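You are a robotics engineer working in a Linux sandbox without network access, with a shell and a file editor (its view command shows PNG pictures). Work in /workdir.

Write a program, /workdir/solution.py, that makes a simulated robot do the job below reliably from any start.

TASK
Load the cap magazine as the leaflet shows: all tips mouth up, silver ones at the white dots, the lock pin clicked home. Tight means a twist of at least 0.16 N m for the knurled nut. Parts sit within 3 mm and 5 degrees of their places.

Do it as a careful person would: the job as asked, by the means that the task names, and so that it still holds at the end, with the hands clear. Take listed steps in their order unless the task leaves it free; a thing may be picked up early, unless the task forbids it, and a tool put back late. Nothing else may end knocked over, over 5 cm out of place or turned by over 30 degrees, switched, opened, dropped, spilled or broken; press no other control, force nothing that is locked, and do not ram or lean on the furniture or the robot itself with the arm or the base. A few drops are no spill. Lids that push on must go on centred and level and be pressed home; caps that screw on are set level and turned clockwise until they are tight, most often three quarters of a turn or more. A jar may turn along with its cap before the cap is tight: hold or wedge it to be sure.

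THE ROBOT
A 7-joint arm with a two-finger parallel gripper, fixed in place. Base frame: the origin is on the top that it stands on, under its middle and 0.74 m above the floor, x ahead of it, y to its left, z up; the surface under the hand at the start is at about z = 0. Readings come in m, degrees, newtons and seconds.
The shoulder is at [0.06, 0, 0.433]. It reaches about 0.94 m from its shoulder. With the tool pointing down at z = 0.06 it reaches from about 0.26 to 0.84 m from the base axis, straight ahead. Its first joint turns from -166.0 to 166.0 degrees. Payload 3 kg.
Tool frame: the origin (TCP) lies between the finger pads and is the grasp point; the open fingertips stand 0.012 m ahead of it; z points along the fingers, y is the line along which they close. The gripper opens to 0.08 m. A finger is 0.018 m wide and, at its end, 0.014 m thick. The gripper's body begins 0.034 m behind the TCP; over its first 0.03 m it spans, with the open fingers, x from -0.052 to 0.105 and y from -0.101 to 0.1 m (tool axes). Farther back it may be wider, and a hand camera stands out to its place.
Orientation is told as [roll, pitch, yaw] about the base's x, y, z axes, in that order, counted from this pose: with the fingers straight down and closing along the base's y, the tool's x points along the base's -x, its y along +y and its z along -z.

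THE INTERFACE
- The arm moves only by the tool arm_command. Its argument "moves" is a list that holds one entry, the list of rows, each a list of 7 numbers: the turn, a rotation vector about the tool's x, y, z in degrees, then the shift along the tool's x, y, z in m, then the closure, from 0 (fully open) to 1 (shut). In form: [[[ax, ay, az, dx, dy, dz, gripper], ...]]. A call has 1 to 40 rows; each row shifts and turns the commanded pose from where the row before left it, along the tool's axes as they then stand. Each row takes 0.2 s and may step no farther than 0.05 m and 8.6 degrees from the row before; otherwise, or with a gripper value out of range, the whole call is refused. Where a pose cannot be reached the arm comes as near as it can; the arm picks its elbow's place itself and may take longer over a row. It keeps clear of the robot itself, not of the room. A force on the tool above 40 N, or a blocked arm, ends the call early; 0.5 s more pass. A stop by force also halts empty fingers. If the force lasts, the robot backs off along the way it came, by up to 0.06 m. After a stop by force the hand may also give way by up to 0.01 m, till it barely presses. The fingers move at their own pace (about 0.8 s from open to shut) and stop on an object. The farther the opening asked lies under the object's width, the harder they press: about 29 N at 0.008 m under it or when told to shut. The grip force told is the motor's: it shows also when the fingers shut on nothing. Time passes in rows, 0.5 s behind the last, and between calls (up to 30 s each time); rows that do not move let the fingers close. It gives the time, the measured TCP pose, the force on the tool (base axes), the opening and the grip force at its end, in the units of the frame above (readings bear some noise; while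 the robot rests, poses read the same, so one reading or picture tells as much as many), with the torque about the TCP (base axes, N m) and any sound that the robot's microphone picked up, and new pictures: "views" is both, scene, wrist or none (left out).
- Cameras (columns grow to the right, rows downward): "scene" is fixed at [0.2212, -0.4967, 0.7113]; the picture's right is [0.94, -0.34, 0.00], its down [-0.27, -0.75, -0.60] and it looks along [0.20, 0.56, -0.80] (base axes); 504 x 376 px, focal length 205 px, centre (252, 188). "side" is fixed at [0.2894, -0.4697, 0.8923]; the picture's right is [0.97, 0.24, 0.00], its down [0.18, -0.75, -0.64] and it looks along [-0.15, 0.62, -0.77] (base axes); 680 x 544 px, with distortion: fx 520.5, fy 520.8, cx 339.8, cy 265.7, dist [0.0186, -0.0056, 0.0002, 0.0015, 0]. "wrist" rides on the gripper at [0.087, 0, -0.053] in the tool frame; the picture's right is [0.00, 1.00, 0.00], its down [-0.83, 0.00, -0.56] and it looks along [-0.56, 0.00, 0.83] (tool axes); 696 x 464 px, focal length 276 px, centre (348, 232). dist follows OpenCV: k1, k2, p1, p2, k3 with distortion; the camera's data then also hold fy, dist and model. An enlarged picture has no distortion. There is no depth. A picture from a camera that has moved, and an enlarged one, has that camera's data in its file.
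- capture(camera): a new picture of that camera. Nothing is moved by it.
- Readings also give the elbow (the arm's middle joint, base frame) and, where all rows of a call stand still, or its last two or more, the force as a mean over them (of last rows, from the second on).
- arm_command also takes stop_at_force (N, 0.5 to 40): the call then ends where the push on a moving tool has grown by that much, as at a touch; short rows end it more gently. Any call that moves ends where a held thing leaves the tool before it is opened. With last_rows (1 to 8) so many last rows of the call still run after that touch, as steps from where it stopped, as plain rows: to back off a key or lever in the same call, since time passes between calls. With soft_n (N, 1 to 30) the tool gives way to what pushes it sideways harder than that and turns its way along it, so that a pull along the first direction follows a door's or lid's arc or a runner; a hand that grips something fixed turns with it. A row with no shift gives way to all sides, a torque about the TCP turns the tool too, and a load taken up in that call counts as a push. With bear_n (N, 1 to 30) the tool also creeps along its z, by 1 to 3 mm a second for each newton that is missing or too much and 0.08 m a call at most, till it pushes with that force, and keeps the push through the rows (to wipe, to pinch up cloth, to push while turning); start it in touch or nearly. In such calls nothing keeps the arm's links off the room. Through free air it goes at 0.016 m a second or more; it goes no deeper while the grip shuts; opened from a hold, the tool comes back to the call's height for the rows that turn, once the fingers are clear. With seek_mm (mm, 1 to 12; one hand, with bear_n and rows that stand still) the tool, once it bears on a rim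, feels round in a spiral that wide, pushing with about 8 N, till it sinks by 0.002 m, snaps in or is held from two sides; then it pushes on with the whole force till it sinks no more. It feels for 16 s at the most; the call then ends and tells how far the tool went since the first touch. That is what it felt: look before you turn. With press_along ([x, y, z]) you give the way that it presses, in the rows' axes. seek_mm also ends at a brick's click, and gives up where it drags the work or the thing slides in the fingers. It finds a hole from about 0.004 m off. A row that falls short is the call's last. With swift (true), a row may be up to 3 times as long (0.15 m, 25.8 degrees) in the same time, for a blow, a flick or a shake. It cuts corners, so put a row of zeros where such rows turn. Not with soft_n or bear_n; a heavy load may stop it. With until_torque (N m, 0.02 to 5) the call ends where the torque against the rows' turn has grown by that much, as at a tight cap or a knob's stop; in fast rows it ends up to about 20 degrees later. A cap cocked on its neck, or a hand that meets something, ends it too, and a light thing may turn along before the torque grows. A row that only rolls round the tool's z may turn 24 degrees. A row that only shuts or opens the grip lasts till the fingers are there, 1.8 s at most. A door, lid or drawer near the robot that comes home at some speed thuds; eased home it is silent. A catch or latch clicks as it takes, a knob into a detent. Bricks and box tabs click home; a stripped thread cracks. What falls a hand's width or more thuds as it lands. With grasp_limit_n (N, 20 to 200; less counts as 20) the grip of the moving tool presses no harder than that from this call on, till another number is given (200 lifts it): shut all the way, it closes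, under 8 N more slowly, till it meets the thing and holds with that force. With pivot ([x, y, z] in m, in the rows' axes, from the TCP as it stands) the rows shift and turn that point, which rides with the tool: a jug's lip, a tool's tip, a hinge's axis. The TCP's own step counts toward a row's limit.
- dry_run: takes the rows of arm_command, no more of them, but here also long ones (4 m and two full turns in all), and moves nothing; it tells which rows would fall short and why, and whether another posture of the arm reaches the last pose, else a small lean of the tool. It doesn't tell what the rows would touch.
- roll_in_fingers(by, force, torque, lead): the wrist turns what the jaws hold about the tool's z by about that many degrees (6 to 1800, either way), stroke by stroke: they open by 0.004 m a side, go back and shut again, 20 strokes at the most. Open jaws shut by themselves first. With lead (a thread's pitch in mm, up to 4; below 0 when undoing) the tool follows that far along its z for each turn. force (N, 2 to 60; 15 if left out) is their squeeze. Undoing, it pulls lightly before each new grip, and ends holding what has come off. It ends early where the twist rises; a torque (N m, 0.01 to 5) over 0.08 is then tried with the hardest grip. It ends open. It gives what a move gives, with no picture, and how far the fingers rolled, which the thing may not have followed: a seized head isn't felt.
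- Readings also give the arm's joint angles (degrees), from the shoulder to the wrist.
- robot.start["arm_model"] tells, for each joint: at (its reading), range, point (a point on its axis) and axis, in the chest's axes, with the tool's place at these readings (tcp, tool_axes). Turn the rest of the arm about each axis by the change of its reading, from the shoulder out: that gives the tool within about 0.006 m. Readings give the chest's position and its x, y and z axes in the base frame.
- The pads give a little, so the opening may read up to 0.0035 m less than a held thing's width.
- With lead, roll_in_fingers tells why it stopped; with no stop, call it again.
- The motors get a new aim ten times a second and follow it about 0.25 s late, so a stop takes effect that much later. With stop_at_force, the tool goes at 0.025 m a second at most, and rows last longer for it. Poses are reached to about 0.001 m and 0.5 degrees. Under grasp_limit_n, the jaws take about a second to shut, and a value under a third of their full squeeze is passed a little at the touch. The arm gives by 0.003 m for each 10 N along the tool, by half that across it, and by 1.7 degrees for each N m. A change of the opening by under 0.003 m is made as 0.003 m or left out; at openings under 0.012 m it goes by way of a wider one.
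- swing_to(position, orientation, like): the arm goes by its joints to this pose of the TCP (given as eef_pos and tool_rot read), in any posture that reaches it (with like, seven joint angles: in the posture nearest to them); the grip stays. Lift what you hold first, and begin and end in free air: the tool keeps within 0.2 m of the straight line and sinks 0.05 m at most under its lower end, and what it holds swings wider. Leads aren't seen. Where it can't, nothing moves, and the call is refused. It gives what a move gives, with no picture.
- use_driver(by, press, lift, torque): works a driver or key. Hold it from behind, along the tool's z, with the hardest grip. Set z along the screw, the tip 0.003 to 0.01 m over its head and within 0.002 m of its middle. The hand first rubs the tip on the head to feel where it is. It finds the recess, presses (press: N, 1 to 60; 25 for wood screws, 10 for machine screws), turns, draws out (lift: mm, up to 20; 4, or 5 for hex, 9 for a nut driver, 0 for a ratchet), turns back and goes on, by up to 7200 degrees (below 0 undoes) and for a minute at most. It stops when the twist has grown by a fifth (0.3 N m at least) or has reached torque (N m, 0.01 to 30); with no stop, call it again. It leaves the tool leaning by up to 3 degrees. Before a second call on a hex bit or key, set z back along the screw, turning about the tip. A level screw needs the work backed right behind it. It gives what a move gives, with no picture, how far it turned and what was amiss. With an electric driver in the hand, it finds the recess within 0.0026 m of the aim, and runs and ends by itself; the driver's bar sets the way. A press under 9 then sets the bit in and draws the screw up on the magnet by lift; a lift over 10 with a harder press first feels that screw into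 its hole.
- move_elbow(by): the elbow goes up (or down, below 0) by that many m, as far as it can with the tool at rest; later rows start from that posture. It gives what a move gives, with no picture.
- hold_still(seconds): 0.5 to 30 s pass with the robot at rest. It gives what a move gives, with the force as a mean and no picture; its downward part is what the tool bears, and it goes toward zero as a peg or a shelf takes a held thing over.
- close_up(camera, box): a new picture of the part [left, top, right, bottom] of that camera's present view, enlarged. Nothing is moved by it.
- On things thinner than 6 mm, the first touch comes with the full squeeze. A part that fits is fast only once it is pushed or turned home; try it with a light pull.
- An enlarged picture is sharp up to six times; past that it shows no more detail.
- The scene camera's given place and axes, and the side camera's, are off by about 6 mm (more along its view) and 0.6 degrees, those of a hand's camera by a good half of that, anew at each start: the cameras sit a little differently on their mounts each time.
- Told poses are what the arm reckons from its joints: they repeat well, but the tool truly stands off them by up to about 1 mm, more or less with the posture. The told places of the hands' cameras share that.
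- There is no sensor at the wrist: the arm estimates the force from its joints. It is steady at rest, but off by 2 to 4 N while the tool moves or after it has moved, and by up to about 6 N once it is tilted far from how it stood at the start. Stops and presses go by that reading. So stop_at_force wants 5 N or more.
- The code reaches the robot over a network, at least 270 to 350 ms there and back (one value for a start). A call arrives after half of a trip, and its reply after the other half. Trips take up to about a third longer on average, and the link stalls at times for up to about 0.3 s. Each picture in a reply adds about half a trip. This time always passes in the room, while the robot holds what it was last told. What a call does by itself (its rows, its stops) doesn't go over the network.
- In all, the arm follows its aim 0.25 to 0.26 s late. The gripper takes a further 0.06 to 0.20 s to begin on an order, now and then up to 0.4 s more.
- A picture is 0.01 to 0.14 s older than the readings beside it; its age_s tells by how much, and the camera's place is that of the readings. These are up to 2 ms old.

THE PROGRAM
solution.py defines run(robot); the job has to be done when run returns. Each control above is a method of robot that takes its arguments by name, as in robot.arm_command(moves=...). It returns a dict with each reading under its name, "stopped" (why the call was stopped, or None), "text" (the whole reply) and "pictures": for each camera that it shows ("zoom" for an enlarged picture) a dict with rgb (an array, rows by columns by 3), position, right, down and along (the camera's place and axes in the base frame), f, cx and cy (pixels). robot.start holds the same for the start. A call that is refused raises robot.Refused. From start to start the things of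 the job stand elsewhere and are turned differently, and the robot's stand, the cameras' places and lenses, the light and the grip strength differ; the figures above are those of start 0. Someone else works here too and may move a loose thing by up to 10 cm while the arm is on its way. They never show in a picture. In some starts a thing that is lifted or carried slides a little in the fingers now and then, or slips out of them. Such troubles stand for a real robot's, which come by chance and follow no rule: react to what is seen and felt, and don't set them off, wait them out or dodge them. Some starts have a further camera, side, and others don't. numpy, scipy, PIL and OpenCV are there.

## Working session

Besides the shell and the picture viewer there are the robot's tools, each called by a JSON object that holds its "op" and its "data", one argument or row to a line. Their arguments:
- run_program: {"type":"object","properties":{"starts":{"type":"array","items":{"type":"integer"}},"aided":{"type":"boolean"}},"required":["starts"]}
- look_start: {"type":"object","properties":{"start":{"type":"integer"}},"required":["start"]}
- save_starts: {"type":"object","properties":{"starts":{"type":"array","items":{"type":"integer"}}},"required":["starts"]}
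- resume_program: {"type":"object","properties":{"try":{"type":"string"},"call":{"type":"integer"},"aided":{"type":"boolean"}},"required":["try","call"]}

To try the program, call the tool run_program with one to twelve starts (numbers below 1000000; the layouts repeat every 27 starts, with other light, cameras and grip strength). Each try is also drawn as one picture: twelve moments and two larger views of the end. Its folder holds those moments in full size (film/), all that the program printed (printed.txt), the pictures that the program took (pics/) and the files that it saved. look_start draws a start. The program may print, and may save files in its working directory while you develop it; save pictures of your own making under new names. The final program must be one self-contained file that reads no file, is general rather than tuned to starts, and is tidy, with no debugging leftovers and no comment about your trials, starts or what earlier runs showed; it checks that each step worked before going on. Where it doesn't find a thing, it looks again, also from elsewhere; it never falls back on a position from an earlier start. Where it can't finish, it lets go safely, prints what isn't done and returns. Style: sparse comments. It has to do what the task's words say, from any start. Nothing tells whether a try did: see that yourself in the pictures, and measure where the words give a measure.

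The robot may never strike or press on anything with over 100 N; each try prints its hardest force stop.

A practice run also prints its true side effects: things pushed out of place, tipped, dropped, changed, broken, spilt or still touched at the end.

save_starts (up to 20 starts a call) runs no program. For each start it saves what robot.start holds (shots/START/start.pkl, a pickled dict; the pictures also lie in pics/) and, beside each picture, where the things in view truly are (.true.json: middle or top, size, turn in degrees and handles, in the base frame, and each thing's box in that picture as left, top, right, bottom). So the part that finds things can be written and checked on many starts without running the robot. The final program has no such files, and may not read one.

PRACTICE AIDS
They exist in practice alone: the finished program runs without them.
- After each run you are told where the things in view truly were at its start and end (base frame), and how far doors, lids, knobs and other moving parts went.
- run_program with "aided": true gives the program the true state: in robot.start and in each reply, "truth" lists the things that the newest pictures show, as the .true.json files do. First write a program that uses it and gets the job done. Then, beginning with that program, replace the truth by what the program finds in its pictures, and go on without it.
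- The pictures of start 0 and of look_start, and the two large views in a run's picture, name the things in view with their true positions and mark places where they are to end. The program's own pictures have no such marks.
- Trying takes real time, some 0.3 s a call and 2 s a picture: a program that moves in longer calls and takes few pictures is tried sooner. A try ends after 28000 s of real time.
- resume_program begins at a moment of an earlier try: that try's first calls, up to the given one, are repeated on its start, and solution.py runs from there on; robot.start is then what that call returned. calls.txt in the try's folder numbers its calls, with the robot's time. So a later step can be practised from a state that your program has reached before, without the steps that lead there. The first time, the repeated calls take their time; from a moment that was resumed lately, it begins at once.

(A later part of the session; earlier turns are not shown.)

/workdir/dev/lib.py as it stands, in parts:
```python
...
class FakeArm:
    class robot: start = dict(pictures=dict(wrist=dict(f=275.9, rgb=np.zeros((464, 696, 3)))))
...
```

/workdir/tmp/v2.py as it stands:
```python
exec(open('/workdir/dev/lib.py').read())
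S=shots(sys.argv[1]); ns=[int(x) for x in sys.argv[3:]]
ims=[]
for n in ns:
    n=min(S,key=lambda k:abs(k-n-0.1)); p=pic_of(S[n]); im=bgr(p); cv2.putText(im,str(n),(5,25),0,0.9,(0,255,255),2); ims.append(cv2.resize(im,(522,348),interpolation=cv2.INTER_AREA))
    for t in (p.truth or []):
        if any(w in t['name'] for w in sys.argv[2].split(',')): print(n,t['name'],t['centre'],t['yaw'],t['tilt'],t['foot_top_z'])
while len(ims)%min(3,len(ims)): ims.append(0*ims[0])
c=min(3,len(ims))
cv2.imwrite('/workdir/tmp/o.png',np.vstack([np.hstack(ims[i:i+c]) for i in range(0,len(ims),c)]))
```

```bash
cd /workdir; python3 dev/sum.py 053 | grep -v "posture is" | grep -v "hold\[" | cut -c1-210 | awk '/^==/{n=0} n++<14'
```

```text
== 053_start108 layout 0 END real 668
   592 pin | set_down[690] t1226.9 real617 pin[274.1, 119.1, 55.0]
   592 pin | TROUBLE in install[709]: the pin needs another grip
== 053_start109 layout 1 END real 857
   90 silver tip | [106] t155.6 [245.9, -249.7, 82.0] F [-0.9, 0.8, -0.1] gap 0.0 stopped in row 6: the held thing left the tool; the commanded pose is now the measured one
   90 silver tip | TROUBLE in take[107]: the silver tip slipped out of the fingers
   230 silver tip | [252] t364.6 [500.6, 22.1, 155.3] F [-1.8, 4.1, 2.4] gap 0.0 heard: thud | stopped: the held thing left the tool; the commanded pose is now the measured one
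   230 silver tip | TROUBLE in install[252]: the arm was stopped on its way
   422 copper tip | [436] t620.0 [537.3, 232.7, 115.5] F [-1.5, 0.6, -0.3] gap 0.0 heard: thud | stopped: the held thing left the tool; the commanded pose is now the measured one
   422 copper tip | TROUBLE in install[436]: the arm was stopped on its way
   749 pin | set_down[856] t1434.9 real803 pin[420.8, 103.4, 55.0]
   749 pin | TROUBLE in install[876]: the pin needs another grip
== 053_start110 layout 2 END real 902
   200 silver tip | TROUBLE in grasp[217]: the silver tip was not gripped well
   608 pin | set_down[711] t1213.7 real703 pin[274.7, 218.9, 55.0]
   608 pin | TROUBLE in install[726]: the pin needs another grip
   726 pin | TROUBLE in grasp[733]: the pin is no longer where it was
   766 pin | [805] t1381.4 [279.8, 217.8, 86.4] seek  [-0.0035, 0.0013, -0.0046]
   766 pin | TROUBLE in install[808]: the pin does not go into the post
   766 pin | set_down[809] t1387.0 real808
   850 pin | [889] t1505.1 [280.3, 218.4, 69.7] seek  [-0.0011, 0.0006, -0.0158] | he
   850 pin | [897] t1518.3 [281.6, 217.9, 141.3] F [4.5, 2.4, -2.5] gap 14.4 heard: pop
   850 pin | TROUBLE in install[897]: the pin has not clicked home
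   850 pin | set_down[898] t1519.6 real857
== 053_start111 layout 3 END real 1901
   129 silver tip | [146] t209.0 [280.0, -17.3, 96.1] F [1.5, 0.3, -1.6] gap 0.0 stopped in row 6: the held thing left the tool; the commanded pose is now the measured one
   129 silver tip | TROUBLE in take[147]: the silver tip slipped out of the fingers
   263 silver tip | [280] t390.7 [255.1, 14.9, 96.2] F [0.9, -0.9, -0.5] gap 0.0 stopped in row 6: the held thing left the tool; the commanded pose is now the measured one
   263 silver tip | TROUBLE in take[281]: the silver tip slipped out of the fingers
   263 silver tip | [282] t393.3 [255.2, 14.7, 96.1] F [0.8, -0.8, -0.3] gap 0.0 heard: thud, thud, thud, thud
   263 silver tip | missing ['silver tip'] loose 14 offset [-0.07 -0.68 -0.42  0.03  0.13 -0.01] at [86.6, 0.3, -53.4]
   565 silver tip | TROUBLE in install[565]: no silver tip can be taken
   565 silver tip | missing ['silver tip'] loose 13 offset [-0.07 -0.68 -0.42  0.03  0.13 -0.01] at [86.6, 0.3, -53.4]
   784 silver tip | [798] t1446.9 [568.7, 276.2, 29.0] F [1.0, -0.7, -0.6] gap 0.0 stopped in row 1: the held thing left the tool; the commanded pose is now the measured one
   784 silver tip | TROUBLE in grasp[802]: the silver tip was not gripped well
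   784 silver tip | missing ['silver tip'] loose 14 offset [-0.07 -0.68 -0.42  0.03  0.13 -0.01] at [86.6, 0.3, -53.4]
   1083 silver tip | TROUBLE in install[1083]: no silver tip can be taken
   1083 silver tip | missing ['silver tip'] loose 14 offset [-0.07 -0.68 -0.42  0.03  0.13 -0.01] at [86.6, 0.3, -53.4]
== 053_start112 layout 4 END real 684
   207 silver tip | TROUBLE in grasp[225]: the silver tip was not gripped well
   274 silver tip | TROUBLE in install[274]: no silver tip can be taken
   312 silver tip | TROUBLE in install[312]: no silver tip can be taken
   350 silver tip | TROUBLE in install[350]: no silver tip can be taken
   389 silver tip | TROUBLE in install[389]: no silver tip can be taken
   427 silver tip | TROUBLE in install[427]: no silver tip can be taken
   465 silver tip | TROUBLE in install[465]: no silver tip can be taken
== 053_start113 layout 5 END real 625
== 053_start114 layout 6 END real 602
   535 pin | set_down[623] t1093.4 real561 pin[275.3, 219.6, 55.0]
   535 pin | TROUBLE in install[637]: the pin needs another grip
== 053_start115 layout 7 END real 771
   123 silver tip | [139] t203.2 [242.7, -290.9, 67.4] F [1.3, -1.4, 0.2] gap 0.0 stopped in row 4: the held thing left the tool; the commanded pose is now the measured one
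   123 silver tip | TROUBLE in take[140]: the silver tip slipped out of the fingers
   262 silver tip | [280] t401.2 [322.9, -245.3, 96.5] F [0.4, -1.9, 1.9] gap 0.0 stopped: the held thing left the tool; the commanded pose is now the measured one
   262 silver tip | TROUBLE in install[280]: the arm was stopped on its way
   365 copper tip | TROUBLE in install[378]: a tip leans in its pocket
== 053_start116 layout 8 END real 1582
   194 silver tip | TROUBLE in grasp[213]: the silver tip was not gripped well
   194 silver tip | missing ['silver tip'] loose 12 offset [-1.77 -1.33 -2.8  -0.39 -0.05 -0.11] at [86.4, -0.1, -53.4]
   299 silver tip | TROUBLE in install[299]: no silver tip can be taken
   299 silver tip | missing ['silver tip'] loose 12 offset [-1.77 -1.33 -2.8  -0.39 -0.05 -0.11] at [86.4, -0.1, -53.4]
   476 silver tip | TROUBLE in grasp[488]: the silver tip was not gripped well
   476 silver tip | missing ['silver tip'] loose 12 offset [-1.77 -1.33 -2.8  -0.39 -0.05 -0.11] at [86.4, -0.1, -53.4]
   729 silver tip | TROUBLE in install[729]: no silver tip can be taken
   729 silver tip | missing ['silver tip'] loose 12 offset [-1.77 -1.33 -2.8  -0.39 -0.05 -0.11] at [86.4, -0.1, -53.4]
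   969 silver tip | TROUBLE in install[969]: no silver tip can be taken
   969 silver tip | missing ['silver tip'] loose 12 offset [-1.77 -1.33 -2.8  -0.39 -0.05 -0.11] at [86.4, -0.1, -53.4]
   1044 silver tip | TROUBLE in grasp[1058]: the silver tip was not gripped well
   1044 silver tip | missing ['silver tip'] loose 12 offset [-1.77 -1.33 -2.8  -0.39 -0.05 -0.11] at [86.4, -0.1, -53.4]
   1134 silver tip | [1150] t2160.4 [346.7, 115.2, 27.3] F [-0.2, 1.3, -0.7] gap 12.6 stopped in row 3: the force on the tool passed its limit at 56 N (the readings are from after the stop); 
== 053_start117 layout 9 END real 1117
   56 wheel | [71] t104.6 [391.6, 516.8, 92.2] F [-1.1, 0.5, -0.1] gap 0.0 stopped in row 6: the held thing left the tool; the commanded pose is now the measured one
   56 wheel | TROUBLE in take[72]: the wheel slipped out of the fingers
   269 silver tip | [284] t415.8 [218.2, -6.3, 76.9] F [-0.7, 1.2, -0.1] gap 0.0 stopped in row 6: the held thing left the tool; the commanded pose is now the measured one
   269 silver tip | TROUBLE in take[285]: the silver tip slipped out of the fingers
   321 silver tip | TROUBLE in grasp[328]: the silver tip is no longer where it was
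   365 silver tip | TROUBLE in grasp[372]: the silver tip is no longer where it was
   409 silver tip | TROUBLE in grasp[416]: the silver tip is no longer where it was
   453 silver tip | TROUBLE in grasp[459]: the silver tip is no longer where it was
   495 silver tip | TROUBLE in grasp[501]: the silver tip is no longer where it was
   537 silver tip | TROUBLE in grasp[543]: the silver tip is no longer where it was
   579 silver tip | TROUBLE in grasp[586]: the silver tip is no longer where it was
   623 silver tip | TROUBLE in grasp[630]: the silver tip is no longer where it was
   667 silver tip | TROUBLE in grasp[674]: the silver tip is no longer where it was
== 053_start118 layout 10 END real 755
   277 copper tip | [291] t428.3 [604.2, 337.0, 100.6] F [-0.7, 1.2, -0.9] gap 0.0 stopped: the held thing left the tool; the commanded pose is now the measured one
   277 copper tip | TROUBLE in install[291]: the arm was stopped on its way
   593 pin | set_down[685] t1192.6 real681 pin[420.7, 31.1, 55.0]
   593 pin | TROUBLE in install[704]: the pin needs another grip
   704 pin | set_down[724] t1257.8 real725 pin[420.7, 31.1, 55.0]
   704 pin | TROUBLE in install[737]: the pin needs another grip
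== 053_start119 layout 11 END real 1269
   137 silver tip | [156] t218.4 [357.6, -85.5, 94.0] F [-1.0, -1.1, 1.0] gap 0.0 stopped: the held thing left the tool; the commanded pose is now the measured one
   137 silver tip | TROUBLE in install[156]: the arm was stopped on its way
   137 silver tip | missing ['silver tip'] loose 14 offset [ 0.16 -1.74 -2.96  0.29  0.22  0.06] at [86.5, 0.0, -53.4]
   345 silver tip | TROUBLE in grasp[363]: the silver tip was not gripped well
   345 silver tip | missing ['silver tip'] loose 12 offset [ 0.16 -1.74 -2.96  0.29  0.22  0.06] at [86.5, 0.0, -53.4]
```

```bash
cd /workdir && L=runs/053_start116/log.txt; grep -n "install\[194\]" $L | head -1; awk '/^install\[194\]/{p=1} p&&n++<12' $L | cut -c1-200; echo ...; grep -n "TROUBLE in install\|-> silver tip \[\|come\[" $L | cut -c1-150 | sed -n 8,30p; awk '/^install\[1134\]/{p=1} p&&n++<40' $L | cut -c1-330
```

```text
170:install[194] t294.5 real193 silver tip[228.3, 199.4, 26.0]
install[194] t294.5 real193 silver tip[228.3, 199.4, 26.0]
take[194] t294.5 real200 silver tip[159.3, -105.2, 0.0] 
grasp[194] t294.5 real200 silver tip[159.3, -105.2, 0.0] 
  come[195] to [161.7, -105.2, 26.2] yaw0 tilt42 cost113 way [60.0, 0.0, 35.0] q [-44.  24.  15. 159. -37.  43.  10.]
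  fit[200] silver tip pitch0 q0.81 [160.0, -105.5, 0.0] yaw0.0 tint [ 0.04  0.51 -0.04] | silver tip d1.1 yaw-133.0 tilt0 z0.0
  fit[202] silver tip pitch0 q0.05 [160.8, -105.1, 0.0] yaw0.0 tint [-0.41  0.48 -0.03] | silver tip d69.3 yaw-139.0 tilt90 z-0.001
  TROUBLE in grasp[213]: the silver tip was not gripped well
  TROUBLE in take[213]: the silver tip was not gripped well
  TROUBLE in install[213]: the silver tip was not gripped well
take_stock[213] t327.7 real209
inspect[215] t330.6 real209
drift[217] t335.2 real210 wheel[275.3, 199.9, 26.0]
...
158:  come[178] to [289.4, 244.9, 54.5] yaw-70 tilt-0 cost31 way [0.0, 0.0, 35.0] q [ 69.  17. -10. 161.  47.   4.  82.]
173:  come[195] to [161.7, -105.2, 26.2] yaw0 tilt42 cost113 way [60.0, 0.0, 35.0] q [-44.  24.  15. 159. -37.  43.  10.]
178:  TROUBLE in install[213]: the silver tip was not gripped well
322:  -> silver tip [122.5, -62.4, 8.0] axis [-0.65  0.76 -0.  ] q [0.15 0.01 0.17 0.28 0.35 0.44 0.32 0.31 0.15 0.26 0.22 0.   0.27 0.06 0.35 0.41 0.
325:  TROUBLE in install[299]: no silver tip can be taken
498:  -> silver tip [329.6, 110.4, 11.9] axis [1.   0.01 0.06] q [0.41 0.29 0.33 0.74 0.18 0.11 0.39 0.44 0.59 0.2  0.24 0.   0.61 0.15 0.43 0.43 0.57
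502:  come[477] to [350.9, 110.7, 27.1] yaw1 tilt41 cost48 way [0.0, 0.0, 35.0] q [ 15.  29.   1. 141.  13.  51.   4.]
506:  TROUBLE in install[488]: the silver tip was not gripped well
698:  -> silver tip [122.8, -62.3, 8.0] axis [-0.65  0.76 -0.  ] q [0.11 0.14 0.19 0.09 0.28 0.09 0.38 0.42 0.1  0.02 0.09 0.24 0.29 0.29 0.38 0.21 0.
701:  TROUBLE in install[729]: no silver tip can be taken
893:  -> silver tip [122.6, -62.2, 8.0] axis [-0.66  0.76 -0.  ] q [0.55 0.82 0.44 0.4  0.27 0.05 0.4  0.38 0.12 0.03 0.24 0.18 0.27 0.05 0.38 0.33 0.
896:  TROUBLE in install[969]: no silver tip can be taken
1036:  -> silver tip [329.8, 110.0, 13.6] axis [ 1.    0.02 -0.01] q [0.59 0.4  0.1  0.09 0.23 0.03 0.31 0.27 0.56 0.17 0.25 0.3  0.18 0.2  0.46 0.35 
1040:  come[1045] to [351.1, 110.0, 27.1] yaw-6 tilt41 cost96 way [0.0, 0.0, 35.0] q [ 16.  29.  -1. 141.  19.  51.   4.]
1044:  TROUBLE in install[1058]: the silver tip was not gripped well
1184:  -> silver tip [329.8, 110.1, 13.6] axis [1.   0.03 0.01] q [0.62 0.42 0.13 0.09 0.3  0.02 0.38 0.6  0.2  0.38 0.28 0.27 0.32 0.29 0.47 0.35 0.6
1188:  come[1135] to [351.1, 111.7, 26.8] yaw25 tilt46 cost115 way [0.0, 0.0, 35.0] q [ 25.  32.  -2. 136.  -1.  58.  -2.]
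1192:  come[1152] to [230.7, 212.5, 55.6] yaw-100 tilt-43 cost61 way [0.0, 0.0, 35.0] q [  59.   21.   -1.  149.  -18.   53. -185.]
1195:  TROUBLE in install[1153]: the arm was stopped on its way
1199:  come[1156] to [455.2, -195.2, 21.1] yaw-200 tilt46 cost64 way [0.0, 0.0, 35.0] q [-31.  29.   1. 144. 159.  41.  16.]
1207:  come[1160] to [455.2, -195.2, 21.1] yaw-200 tilt46 cost63 way [0.0, 0.0, 35.0] q [-31.  29.   1. 144. 159.  41.  16.]
1215:  come[1164] to [455.2, -195.2, 21.1] yaw-200 tilt46 cost63 way [0.0, 0.0, 35.0] q [-31.  29.   1. 144. 159.  41.  16.]
1223:  come[1168] to [455.2, -195.2, 21.1] yaw-200 tilt46 cost62 way [0.0, 0.0, 35.0] q [-31.  29.   1. 144. 159.  41.  16.]
install[1134] t2124.9 real1558 silver tip[228.3, 199.4, 26.0]
take[1134] t2124.9 real1561 silver tip[329.8, 110.1, 13.6] 
grasp[1134] t2124.9 real1561 silver tip[329.8, 110.1, 13.6] 
  come[1135] to [351.1, 111.7, 26.8] yaw25 tilt46 cost115 way [0.0, 0.0, 35.0] q [ 25.  32.  -2. 136.  -1.  58.  -2.]
  fit[1139] silver tip pitch89 q0.58 [328.4, 110.0, 13.6] yaw2.2 tint [ 0.43  0.39 -0.08] | lock pin d67.3 yaw-126.0 tilt90 z0.0
  [1150] t2160.4 [346.7, 115.2, 27.3] F [-0.2, 1.3, -0.7] gap 12.6 stopped in row 3: the force on the tool passed its limit at 56 N (the readings are from after the stop); the commanded pose is now the measured one
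  hold[1152] silver tip NOT MADE OUT gap 12.6
  come[1152] to [230.7, 212.5, 55.6] yaw-100 tilt-43 cost61 way [0.0, 0.0, 35.0] q [  59.   21.   -1.  149.  -18.   53. -185.]
  [1153] t2164.1 [345.4, 114.3, 28.3] F [2.4, 1.5, 0.3] gap 12.4 stopped: the force on the tool passed its limit at 46 N (the readings are from after the stop); the commanded pose is now the measured one
  posture is [ 29.4  40.8  -4.  135.4  -4.   45.2 -10.5]
  TROUBLE in install[1153]: the arm was stopped on its way
take_stock[1153] t2164.1 real1568
set_down[1154] t2165.5 real1568
  hold[1156] silver tip NOT MADE OUT gap 12.4
  come[1156] to [455.2, -195.2, 21.1] yaw-200 tilt46 cost64 way [0.0, 0.0, 35.0] q [-31.  29.   1. 144. 159.  41.  16.]
  [1157] t2169.2 [344.4, 113.1, 28.4] F [2.4, 4.6, -0.8] gap 12.8 stopped: the force on the tool passed its limit at 43 N (the readings are from after the stop); the commanded pose is now the measured one
  posture is [ 25.6  40.   -3.6 136.7   7.1  43.4 -10.1]
  TROUBLE in set_down[1157]: the arm was stopped on its way
  TROUBLE in take_stock[1157]: the arm was stopped on its way
take_stock[1157] t2169.2 real1569
set_down[1158] t2170.6 real1569
  hold[1160] silver tip NOT MADE OUT gap 12.8
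  come[1160] to [455.2, -195.2, 21.1] yaw-200 tilt46 cost63 way [0.0, 0.0, 35.0] q [-31.  29.   1. 144. 159.  41.  16.]
  [1161] t2174.3 [343.7, 112.6, 28.6] F [1.7, 5.3, -0.3] gap 12.4 stopped: the force on the tool passed its limit at 40 N (the readings are from after the stop); the commanded pose is now the measured one
  posture is [ 23.9  39.7  -3.  137.3  10.8  42.6  -7.8]
  TROUBLE in set_down[1161]: the arm was stopped on its way
  TROUBLE in take_stock[1161]: the arm was stopped on its way
take_stock[1161] t2174.3 real1571
set_down[1162] t2175.7 real1571
  hold[1164] silver tip NOT MADE OUT gap 12.4
  come[1164] to [455.2, -195.2, 21.1] yaw-200 tilt46 cost63 way [0.0, 0.0, 35.0] q [-31.  29.   1. 144. 159.  41.  16.]
  [1165] t2179.4 [342.4, 112.0, 28.6] F [1.9, 4.3, 0.5] gap 11.3 stopped: the force on the tool passed its limit at 51 N (the readings are from after the stop); the commanded pose is now the measured one
  posture is [ 19.5  39.6  -1.5 137.8  19.2  42.5  -6.5]
  TROUBLE in set_down[1165]: the arm was stopped on its way
  TROUBLE in take_stock[1165]: the arm was stopped on its way
take_stock[1165] t2179.4 real1572
set_down[1166] t2180.8 real1572
  hold[1168] silver tip NOT MADE OUT gap 11.3
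  come[1168] to [455.2, -195.2, 21.1] yaw-200 tilt46 cost62 way [0.0, 0.0, 35.0] q [-31.  29.   1. 144. 159.  41.  16.]
  [1169] t2184.6 [342.0, 112.1, 29.0] F [3.4, 1.5, 2.0] gap 11.5 stopped: the force on the tool passed its limit at 40 N (the readings are from after the stop); the commanded pose is now the measured one
```

```bash
cd /workdir && L=runs/053_start112/log.txt; awk '/^install\[207\]/{p=1} p&&n++<9' $L | cut -c1-200; L=runs/053_start110/log.txt; awk '/^install\[200\]/{p=1} p&&n++<9' $L | cut -c1-200;  grep -n "install\[\|come\[" $L | sed -n 13,20p | cut -c1-150
```

```text
install[207] t306.9 real193 silver tip[444.7, 121.3, 26.0]
take[207] t306.9 real198 silver tip[205.5, -41.8, 0.0] 
grasp[207] t306.9 real198 silver tip[205.5, -41.8, 0.0] 
  come[208] to [206.3, -41.8, 27.0] yaw-180 tilt-12 cost65 way [60.0, 0.0, 35.0] q [   7.   33.  -25.  149. -140.  -16.  -56.]
  posture is [ -17.6   35.8   -8.4  155.6 -141.8    0.   -63. ]
  fit[213] silver tip pitch0 q0.74 [205.2, -41.4, 0.0] yaw0.0 tint [-0.15  0.4  -0.01] | silver tip d1.3 yaw69.0 tilt0 z0.0
  TROUBLE in grasp[225]: the silver tip was not gripped well
  TROUBLE in take[225]: the silver tip was not gripped well
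  TROUBLE in install[225]: the silver tip was not gripped well
install[200] t293.7 real212 silver tip[227.6, 298.7, 26.0]
take[200] t293.7 real227 silver tip[158.6, -71.4, 0.0] 
grasp[200] t293.7 real227 silver tip[158.6, -71.4, 0.0] 
  come[201] to [161.3, -71.4, 30.8] yaw0 tilt49 cost245 way [60.0, 0.0, 35.0] q [-29.  25.  11. 158. -24.  48.   7.]
  fit[206] silver tip pitch0 q0.79 [158.0, -70.3, 0.0] yaw0.0 tint [-0.07  0.48 -0.03] | silver tip d1.1 yaw-164.0 tilt0 z0.0
  posture is [ 56.3  54.7 -38.9 159.3  58.9  52.1 -52.8]
  fit[208] silver tip pitch0 q0.71 [158.1, -70.3, 0.0] yaw0.0 tint [-0.01  0.4  -0.03] | silver tip d0.9 yaw-164.0 tilt0 z0.0
  [209] t313.3 [160.8, -71.4, 59.9] F [4.4, 1.6, 0.0] gap 23.2 out of reach, approached as far as the arm can: row 1 (row 1: the arm would meet the robot's body; short by 0.005 m and 0.0 degrees)
  [211] t315.6 [160.8, -71.4, 60.0] F [4.4, 1.7, 0.0] gap 23.2 out of reach, approached as far as the arm can: row 1 (row 1: the arm would meet the robot's body; short by 0.005 m and 0.0 degrees)
178:install[200] t293.7 real212 silver tip[227.6, 298.7, 26.0]
181:  come[201] to [161.3, -71.4, 30.8] yaw0 tilt49 cost245 way [60.0, 0.0, 35.0] q [-29.  25.  11. 158. -24.  48.   7.]
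192:  TROUBLE in install[217]: the silver tip was not gripped well
312:install[265] t377.2 real293 silver tip[227.6, 298.6, 26.0]
315:  come[266] to [160.4, -71.5, 30.8] yaw-20 tilt49 cost261 way [60.0, 0.0, 35.0] q [-18.  25.  -4. 158.   0.  47.  -2.]
320:  come[285] to [224.5, 301.8, 57.4] yaw-230 tilt50 cost21 way [0.0, 0.0, 35.0] q [ 73.  26.   4. 141. -47.  60. -11.]
331:install[301] t433.0 real327 copper tip[312.7, 271.5, 26.0]
368:  come[315] to [116.4, 523.9, 27.1] yaw50 tilt0 cost14 way [0.0, 0.0, 35.0] q [ 84.  35.   0. 128.  -0.  17.  34.]
```

```bash
cd /workdir && sed -n 208,227p runs/053_start112/calls.txt | tr '\n' ';'; echo; python3 tmp/v2.py 053_start112 silver 213 245 262 | head -20; ls runs/053_start112/film
```

```text
208 309.7 s arm_command;209 313.0 s swing_to;210 315.0 s swing_to;211 315.4 s dry_run;212 319.2 s arm_command;213 319.5 s close_up;214 320.9 s arm_command;215 322.2 s hold_still;216 323.2 s arm_command;217 324.6 s hold_still;218 325.6 s arm_command;219 326.9 s hold_still;220 328.0 s arm_command;221 330.6 s arm_command;222 331.9 s arm_command;223 333.3 s hold_still;224 334.8 s arm_command;225 337.4 s arm_command;226 338.7 s hold_still;227 340.1 s arm_command;
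213 silver tip [0.204, -0.041, 0.012] 69.0 0 [0.0, 0.023]
213 silver tip [0.518, 0.109, 0.038] -95.0 0 [0.026, 0.049]
213 silver tip [0.456, 0.047, 0.038] 132.0 0 [0.026, 0.049]
213 silver tip [0.523, 0.081, 0.038] 65.0 0 [0.026, 0.049]
245 silver tip [0.14, -0.036, 0.008] 86.0 90 [-0.002, 0.018]
245 silver tip [0.518, 0.109, 0.038] -95.0 0 [0.026, 0.049]
245 silver tip [0.456, 0.047, 0.038] 132.0 0 [0.026, 0.049]
245 silver tip [0.523, 0.081, 0.038] 65.0 0 [0.026, 0.049]
261 silver tip [0.14, -0.036, 0.008] 86.0 90 [-0.002, 0.018]
261 silver tip [0.518, 0.109, 0.038] -95.0 0 [0.026, 0.049]
261 silver tip [0.456, 0.047, 0.038] 132.0 0 [0.026, 0.049]
261 silver tip [0.523, 0.081, 0.038] 65.0 0 [0.026, 0.049]
00_0s.png
01_22s.png
02_57s.png
03_83s.png
04_119s.png
05_152s.png
06_212s.png
07_265s.png
08_370s.png
09_457s.png
10_601s.png
11_654s.png
```

View /workdir/tmp/o.png

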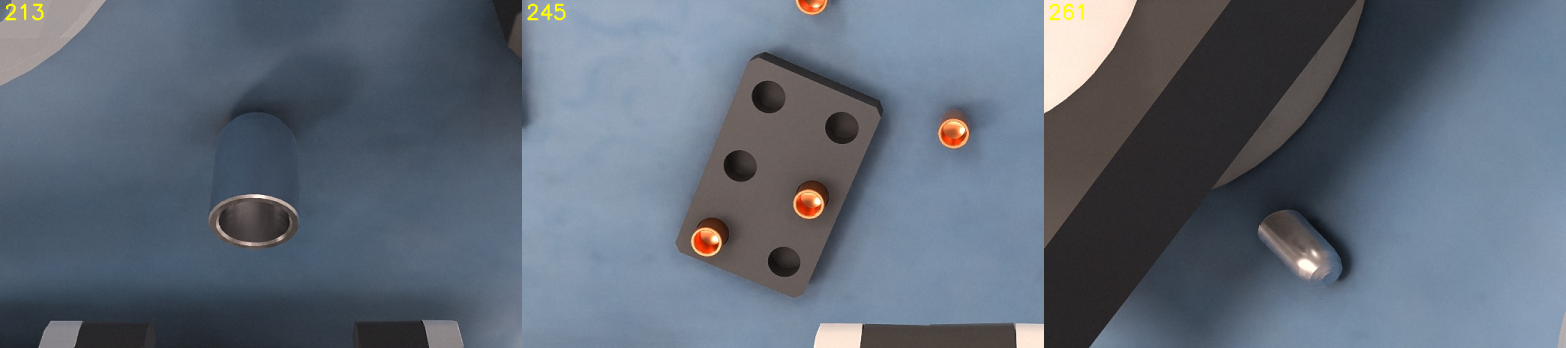

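```bash
cd /workdir && cat > solution.py <<'E'
def run(robot):
    r = robot.capture(camera='wrist'); s = robot.capture(camera='scene')
    print(r['eef_pos'], r['finger_gap'], r['time_s'], [(t['centre'], t['tilt']) for t in s['truth'] + r['truth'] if 'silver' in t['name'] and t['centre'][0] < 0.3])
E
```

```text
(no output)
```

{"op": "resume_program", "data": {
  "try": "053_start112",
  "call": 220,
  "aided": true
}}

```text
start 112: the program crashed; ended at 329 s after 2 calls; force stops 0; side effects: none; picture: runs/054_start112/film.png
truly, at the start (base frame, m): pocket wheel middle [0.515, 0.301, 0.013], turned 117.0 degrees; copper tip middle [0.56, 0.414, 0.012], turned -113.0 degrees; copper tip middle [0.636, 0.337, 0.012], turned 40.0 degrees; copper tip middle [0.662, 0.265, 0.012], turned 112.0 degrees; copper tip middle [0.733, 0.188, 0.016], turned -159.0 degrees; copper tip middle [0.71, 0.137, 0.016], turned -159.0 degrees; copper tip middle [0.759, 0.266, 0.012], turned 161.0 degrees; silver tip middle [0.204, -0.041, 0.012], turned 69.0 degrees; silver tip middle [0.24, -0.099, 0.016], turned -135.0 degrees; silver tip middle [0.225, -0.237, 0.012], turned 132.0 degrees; silver tip middle [0.269, -0.127, 0.016], turned -135.0 degrees; drum cover middle [0.267, 0.044, 0.009], turned 129.0 degrees; knurled nut middle [0.651, 0.498, 0.008], turned -160.0 degrees; lock pin middle [0.521, -0.091, 0.008], turned 160.0 degrees; copper tip block middle [0.714, 0.181, 0.008], turned -159.0 degrees
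truly, at the end (base frame, m): pocket wheel middle [0.477, 0.088, 0.039], turned -135.0 degrees; copper tip middle [0.56, 0.414, 0.012], turned -113.0 degrees; copper tip middle [0.636, 0.337, 0.012], turned 40.0 degrees; copper tip middle [0.662, 0.265, 0.012], turned 112.0 degrees; copper tip middle [0.733, 0.188, 0.016], turned -159.0 degrees; copper tip middle [0.71, 0.137, 0.016], turned -159.0 degrees; copper tip middle [0.759, 0.266, 0.012], turned 161.0 degrees; silver tip middle [0.204, -0.041, 0.012], turned 69.0 degrees; silver tip middle [0.518, 0.109, 0.038], turned -95.0 degrees; silver tip middle [0.456, 0.047, 0.038], turned 132.0 degrees; silver tip middle [0.523, 0.081, 0.038], turned 65.0 degrees; drum cover middle [0.267, 0.044, 0.009], turned 129.0 degrees; knurled nut middle [0.651, 0.498, 0.008], turned -160.0 degrees; lock pin middle [0.521, -0.091, 0.008], turned 160.0 degrees; coated tip block middle [0.24, -0.127, 0.008], turned -135.0 degrees; pin block middle [0.417, -0.092, 0.011], turned -135.0 degrees
Traceback (most recent call last):
  File "solution.py", line 3, in run
    print(r['eef_pos'], r['finger_gap'], r['time_s'], [(t['centre'], t['tilt']) for t in s['truth'] + r['truth'] if 'silver' in t['name'] and t['centre'][0] < 0.3])
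          ~^^^^^^^^^^^
KeyError: 'eef_pos'
```

```bash
cd /workdir && cat > solution.py <<'E'
def run(robot):
    def say(r):
        s = robot.capture(camera='wrist')
        print(r['eef_pos'], r['finger_gap'], r['wrist_force'], r['time_s'], r['stopped'], [(t['centre'], t['tilt']) for t in s['truth'] if 'silver' in t['name'] and t['centre'][0] < 0.3])
    say(robot.start)
    say(robot.arm_command(moves=[[[0, 0, 0, 0, 0, 0, 1]]]))
    say(robot.hold_still(seconds=0.5))
E
```

```text
(no output)
```

{"op": "resume_program", "data": {
  "try": "053_start112",
  "call": 221,
  "aided": true
}}

```text
start 112: the program ran to its end; ended at 335 s after 5 calls; force stops 0; side effects: none; picture: runs/055_start112/film.png
truly, at the start (base frame, m): pocket wheel middle [0.515, 0.301, 0.013], turned 117.0 degrees; copper tip middle [0.56, 0.414, 0.012], turned -113.0 degrees; copper tip middle [0.636, 0.337, 0.012], turned 40.0 degrees; copper tip middle [0.662, 0.265, 0.012], turned 112.0 degrees; copper tip middle [0.733, 0.188, 0.016], turned -159.0 degrees; copper tip middle [0.71, 0.137, 0.016], turned -159.0 degrees; copper tip middle [0.759, 0.266, 0.012], turned 161.0 degrees; silver tip middle [0.204, -0.041, 0.012], turned 69.0 degrees; silver tip middle [0.24, -0.099, 0.016], turned -135.0 degrees; silver tip middle [0.225, -0.237, 0.012], turned 132.0 degrees; silver tip middle [0.269, -0.127, 0.016], turned -135.0 degrees; drum cover middle [0.267, 0.044, 0.009], turned 129.0 degrees; knurled nut middle [0.651, 0.498, 0.008], turned -160.0 degrees; lock pin middle [0.521, -0.091, 0.008], turned 160.0 degrees; copper tip block middle [0.714, 0.181, 0.008], turned -159.0 degrees
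truly, at the end (base frame, m): pocket wheel middle [0.477, 0.088, 0.039], turned -135.0 degrees; copper tip middle [0.56, 0.414, 0.012], turned -113.0 degrees; copper tip middle [0.636, 0.337, 0.012], turned 40.0 degrees; copper tip middle [0.662, 0.265, 0.012], turned 112.0 degrees; copper tip middle [0.733, 0.188, 0.016], turned -159.0 degrees; copper tip middle [0.71, 0.137, 0.016], turned -159.0 degrees; copper tip middle [0.759, 0.266, 0.012], turned 161.0 degrees; silver tip middle [0.14, -0.036, 0.008], turned 86.0 degrees; silver tip middle [0.518, 0.109, 0.038], turned -95.0 degrees; silver tip middle [0.456, 0.047, 0.038], turned 132.0 degrees; silver tip middle [0.523, 0.081, 0.038], turned 65.0 degrees; drum cover middle [0.267, 0.044, 0.009], turned 129.0 degrees; knurled nut middle [0.651, 0.498, 0.008], turned -160.0 degrees; lock pin middle [0.521, -0.091, 0.008], turned 160.0 degrees; coated tip block middle [0.24, -0.127, 0.008], turned -135.0 degrees; pin block middle [0.417, -0.092, 0.011], turned -135.0 degrees
[0.2057, -0.0412, 0.0269] 0.0296 [0.8, 0.1, -3.1] 330.6 None [([0.14, -0.036, 0.008], 90)]
[0.2057, -0.0412, 0.027] 0.0 [0.7, 0.1, -3.1] 332.5 None [([0.14, -0.036, 0.008], 90)]
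[0.2057, -0.0412, 0.027] 0.0 [0.8, 0.2, -3.1] 334.4 None [([0.14, -0.036, 0.008], 90)]
```

```bash
cd /workdir
L=runs/053_start117/log.txt; grep -n "TROUBLE in install\|-> silver tip \[\|come\[" $L | cut -c1-130 | sed -n 14,44p;  awk '/^install\[321\]/{p=1} p&&n++<6' $L | cut -c1-200; awk '/^install\[409\]/{p=1} p&&n++<6' $L | cut -c1-200; python3 tmp/v2.py 053_start117 xx 313 316 319 327 371 415
```

```text
426:  TROUBLE in install[328]: the silver tip is no longer where it was
535:  come[366] to [192.8, -6.1, 30.9] yaw-200 tilt-33 cost110 way [60.0, 0.0, 35.0] q [ -46.   22.   29.  166.  -17.   29. -158.]
540:  TROUBLE in install[372]: the silver tip is no longer where it was
649:  come[410] to [192.4, -5.1, 30.9] yaw-160 tilt-33 cost113 way [60.0, 0.0, 35.0] q [ -43.   25.   34.  163.  -49.   39. -158.]
654:  TROUBLE in install[416]: the silver tip is no longer where it was
763:  come[454] to [193.7, -5.6, 30.1] yaw0 tilt47 cost107 way [60.0, 0.0, 35.0] q [ -3.  25.   2. 156.  -2.  46.   1.]
767:  TROUBLE in install[459]: the silver tip is no longer where it was
876:  come[496] to [193.6, -4.4, 30.0] yaw20 tilt51 cost110 way [60.0, 0.0, 35.0] q [  4.  27.   1. 154. -15.  51.   1.]
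880:  TROUBLE in install[501]: the silver tip is no longer where it was
989:  come[538] to [193.8, -6.0, 30.1] yaw-20 tilt47 cost110 way [60.0, 0.0, 35.0] q [ -4.  25.  -3. 156.  15.  46.  -2.]
993:  TROUBLE in install[543]: the silver tip is no longer where it was
1102:  come[580] to [192.8, -5.5, 30.9] yaw-180 tilt-33 cost136 way [60.0, 0.0, 35.0] q [ -20.   19.   13.  165.  -16.   30. -170.
1106:  TROUBLE in install[586]: the silver tip is no longer where it was
1215:  come[624] to [192.4, -4.8, 30.9] yaw-160 tilt-24 cost129 way [60.0, 0.0, 35.0] q [-13.  40.  26. 145. 137. -30.  34.]
1220:  TROUBLE in install[630]: the silver tip is no longer where it was
1329:  come[668] to [192.4, -5.8, 30.9] yaw-200 tilt-24 cost129 way [60.0, 0.0, 35.0] q [  12.   40.  -26.  144. -138.  -30.  -35.
1334:  TROUBLE in install[674]: the silver tip is no longer where it was
1443:  come[712] to [193.6, -4.6, 30.1] yaw20 tilt47 cost141 way [60.0, 0.0, 35.0] q [  4.  25.   1. 157. -16.  46.   1.]
1451:  come[731] to [225.8, 302.0, 55.6] yaw-230 tilt44 cost22 way [0.0, 0.0, 35.0] q [ 65.  23.   9. 144. -50.  55. -11.]
1499:  come[766] to [236.9, 502.4, 27.1] yaw40 tilt0 cost14 way [0.0, 0.0, 35.0] q [ 70.  36.   0. 127.  -1.  17.  31.]
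1502:  come[783] to [312.6, 272.2, 54.7] yaw0 tilt-2 cost26 way [0.0, 0.0, 35.0] q [ 54.  18.  -5. 159.   3.   2.  46.]
1516:  come[799] to [71.3, 502.4, 27.1] yaw40 tilt0 cost13 way [0.0, 0.0, 35.0] q [ 88.  33.   0. 133.  -0.  14.  49.]
1519:  come[816] to [322.1, 298.1, 54.7] yaw90 tilt-2 cost45 way [0.0, 0.0, 35.0] q [ 41.  19.   6. 155.  -6.   4. -38.]
1533:  come[837] to [252.1, 606.8, 31.1] yaw-230 tilt0 cost15 way [0.0, 0.0, 35.0] q [ 71.  46.   2. 104.  -2.  30. -56.]
1536:  come[853] to [260.8, 344.6, 54.6] yaw-210 tilt-1 cost28 way [0.0, 0.0, 35.0] q [ 55.  19.   4. 154.  -3.   7. -89.]
1550:  come[869] to [292.2, 608.2, 31.1] yaw-190 tilt0 cost15 way [0.0, 0.0, 35.0] q [  69.   48.   -0.  100.    0.   32. -101.]
1553:  come[885] to [238.2, 328.8, 54.7] yaw60 tilt-2 cost45 way [0.0, 0.0, 35.0] q [ 62.  18.  -0. 159.   1.   2.   1.]
1567:  come[901] to [175.2, 722.7, 27.1] yaw80 tilt0 cost17 way [0.0, 0.0, 35.0] q [81. 61.  0. 75. -0. 44.  1.]
1570:  come[918] to [235.5, 272.8, 54.6] yaw70 tilt-1 cost36 way [0.0, 0.0, 35.0] q [ 56.  15.   1. 167.  -3.  -3. -11.]
1584:  come[939] to [286.1, 752.4, 27.0] yaw70 tilt-12 cost43 way [0.0, 0.0, 35.0] q [74. 67. -0. 67. -1. 34.  4.]
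1587:  come[956] to [259.5, 255.1, 55.7] yaw-200 tilt-14 cost50 way [0.0, 0.0, 35.0] q [  -8.   23.   43.  162.  -25.   10. -101.]
install[321] t456.3 real340 silver tip[228.2, 299.5, 26.0]
take[321] t456.3 real348 silver tip[191.2, -5.4, 4.0] 
grasp[321] t456.3 real348 silver tip[191.2, -5.4, 4.0] 
  come[322] to [192.6, -5.4, 30.9] yaw-180 tilt-24 cost87 way [60.0, 0.0, 35.0] q [-26.  42.  31. 143. 140. -31.  43.]
  fit[327] silver tip pitch0 q0.27 [180.1, -5.0, 4.0] yaw0.0 tint [ 0.43  0.51 -0.03] | silver tip d10.4 yaw23.0 tilt46 z0.004
  TROUBLE in grasp[328]: the silver tip is no longer where it was
install[409] t575.6 real459 silver tip[228.2, 299.5, 26.0]
take[409] t575.6 real464 silver tip[190.6, -5.7, 4.0] 
grasp[409] t575.6 real464 silver tip[190.6, -5.7, 4.0] 
  come[410] to [192.4, -5.1, 30.9] yaw-160 tilt-33 cost113 way [60.0, 0.0, 35.0] q [ -43.   25.   34.  163.  -49.   39. -158.]
  posture is [ -35.8   32.5   20.   165.7  -68.3   31.7 -143.3]
  fit[415] silver tip pitch0 q0.14 [193.0, 2.1, 4.0] yaw0.0 tint [-0.25  0.47 -0.03] | silver tip d10.6 yaw23.0 tilt46 z0.004
```

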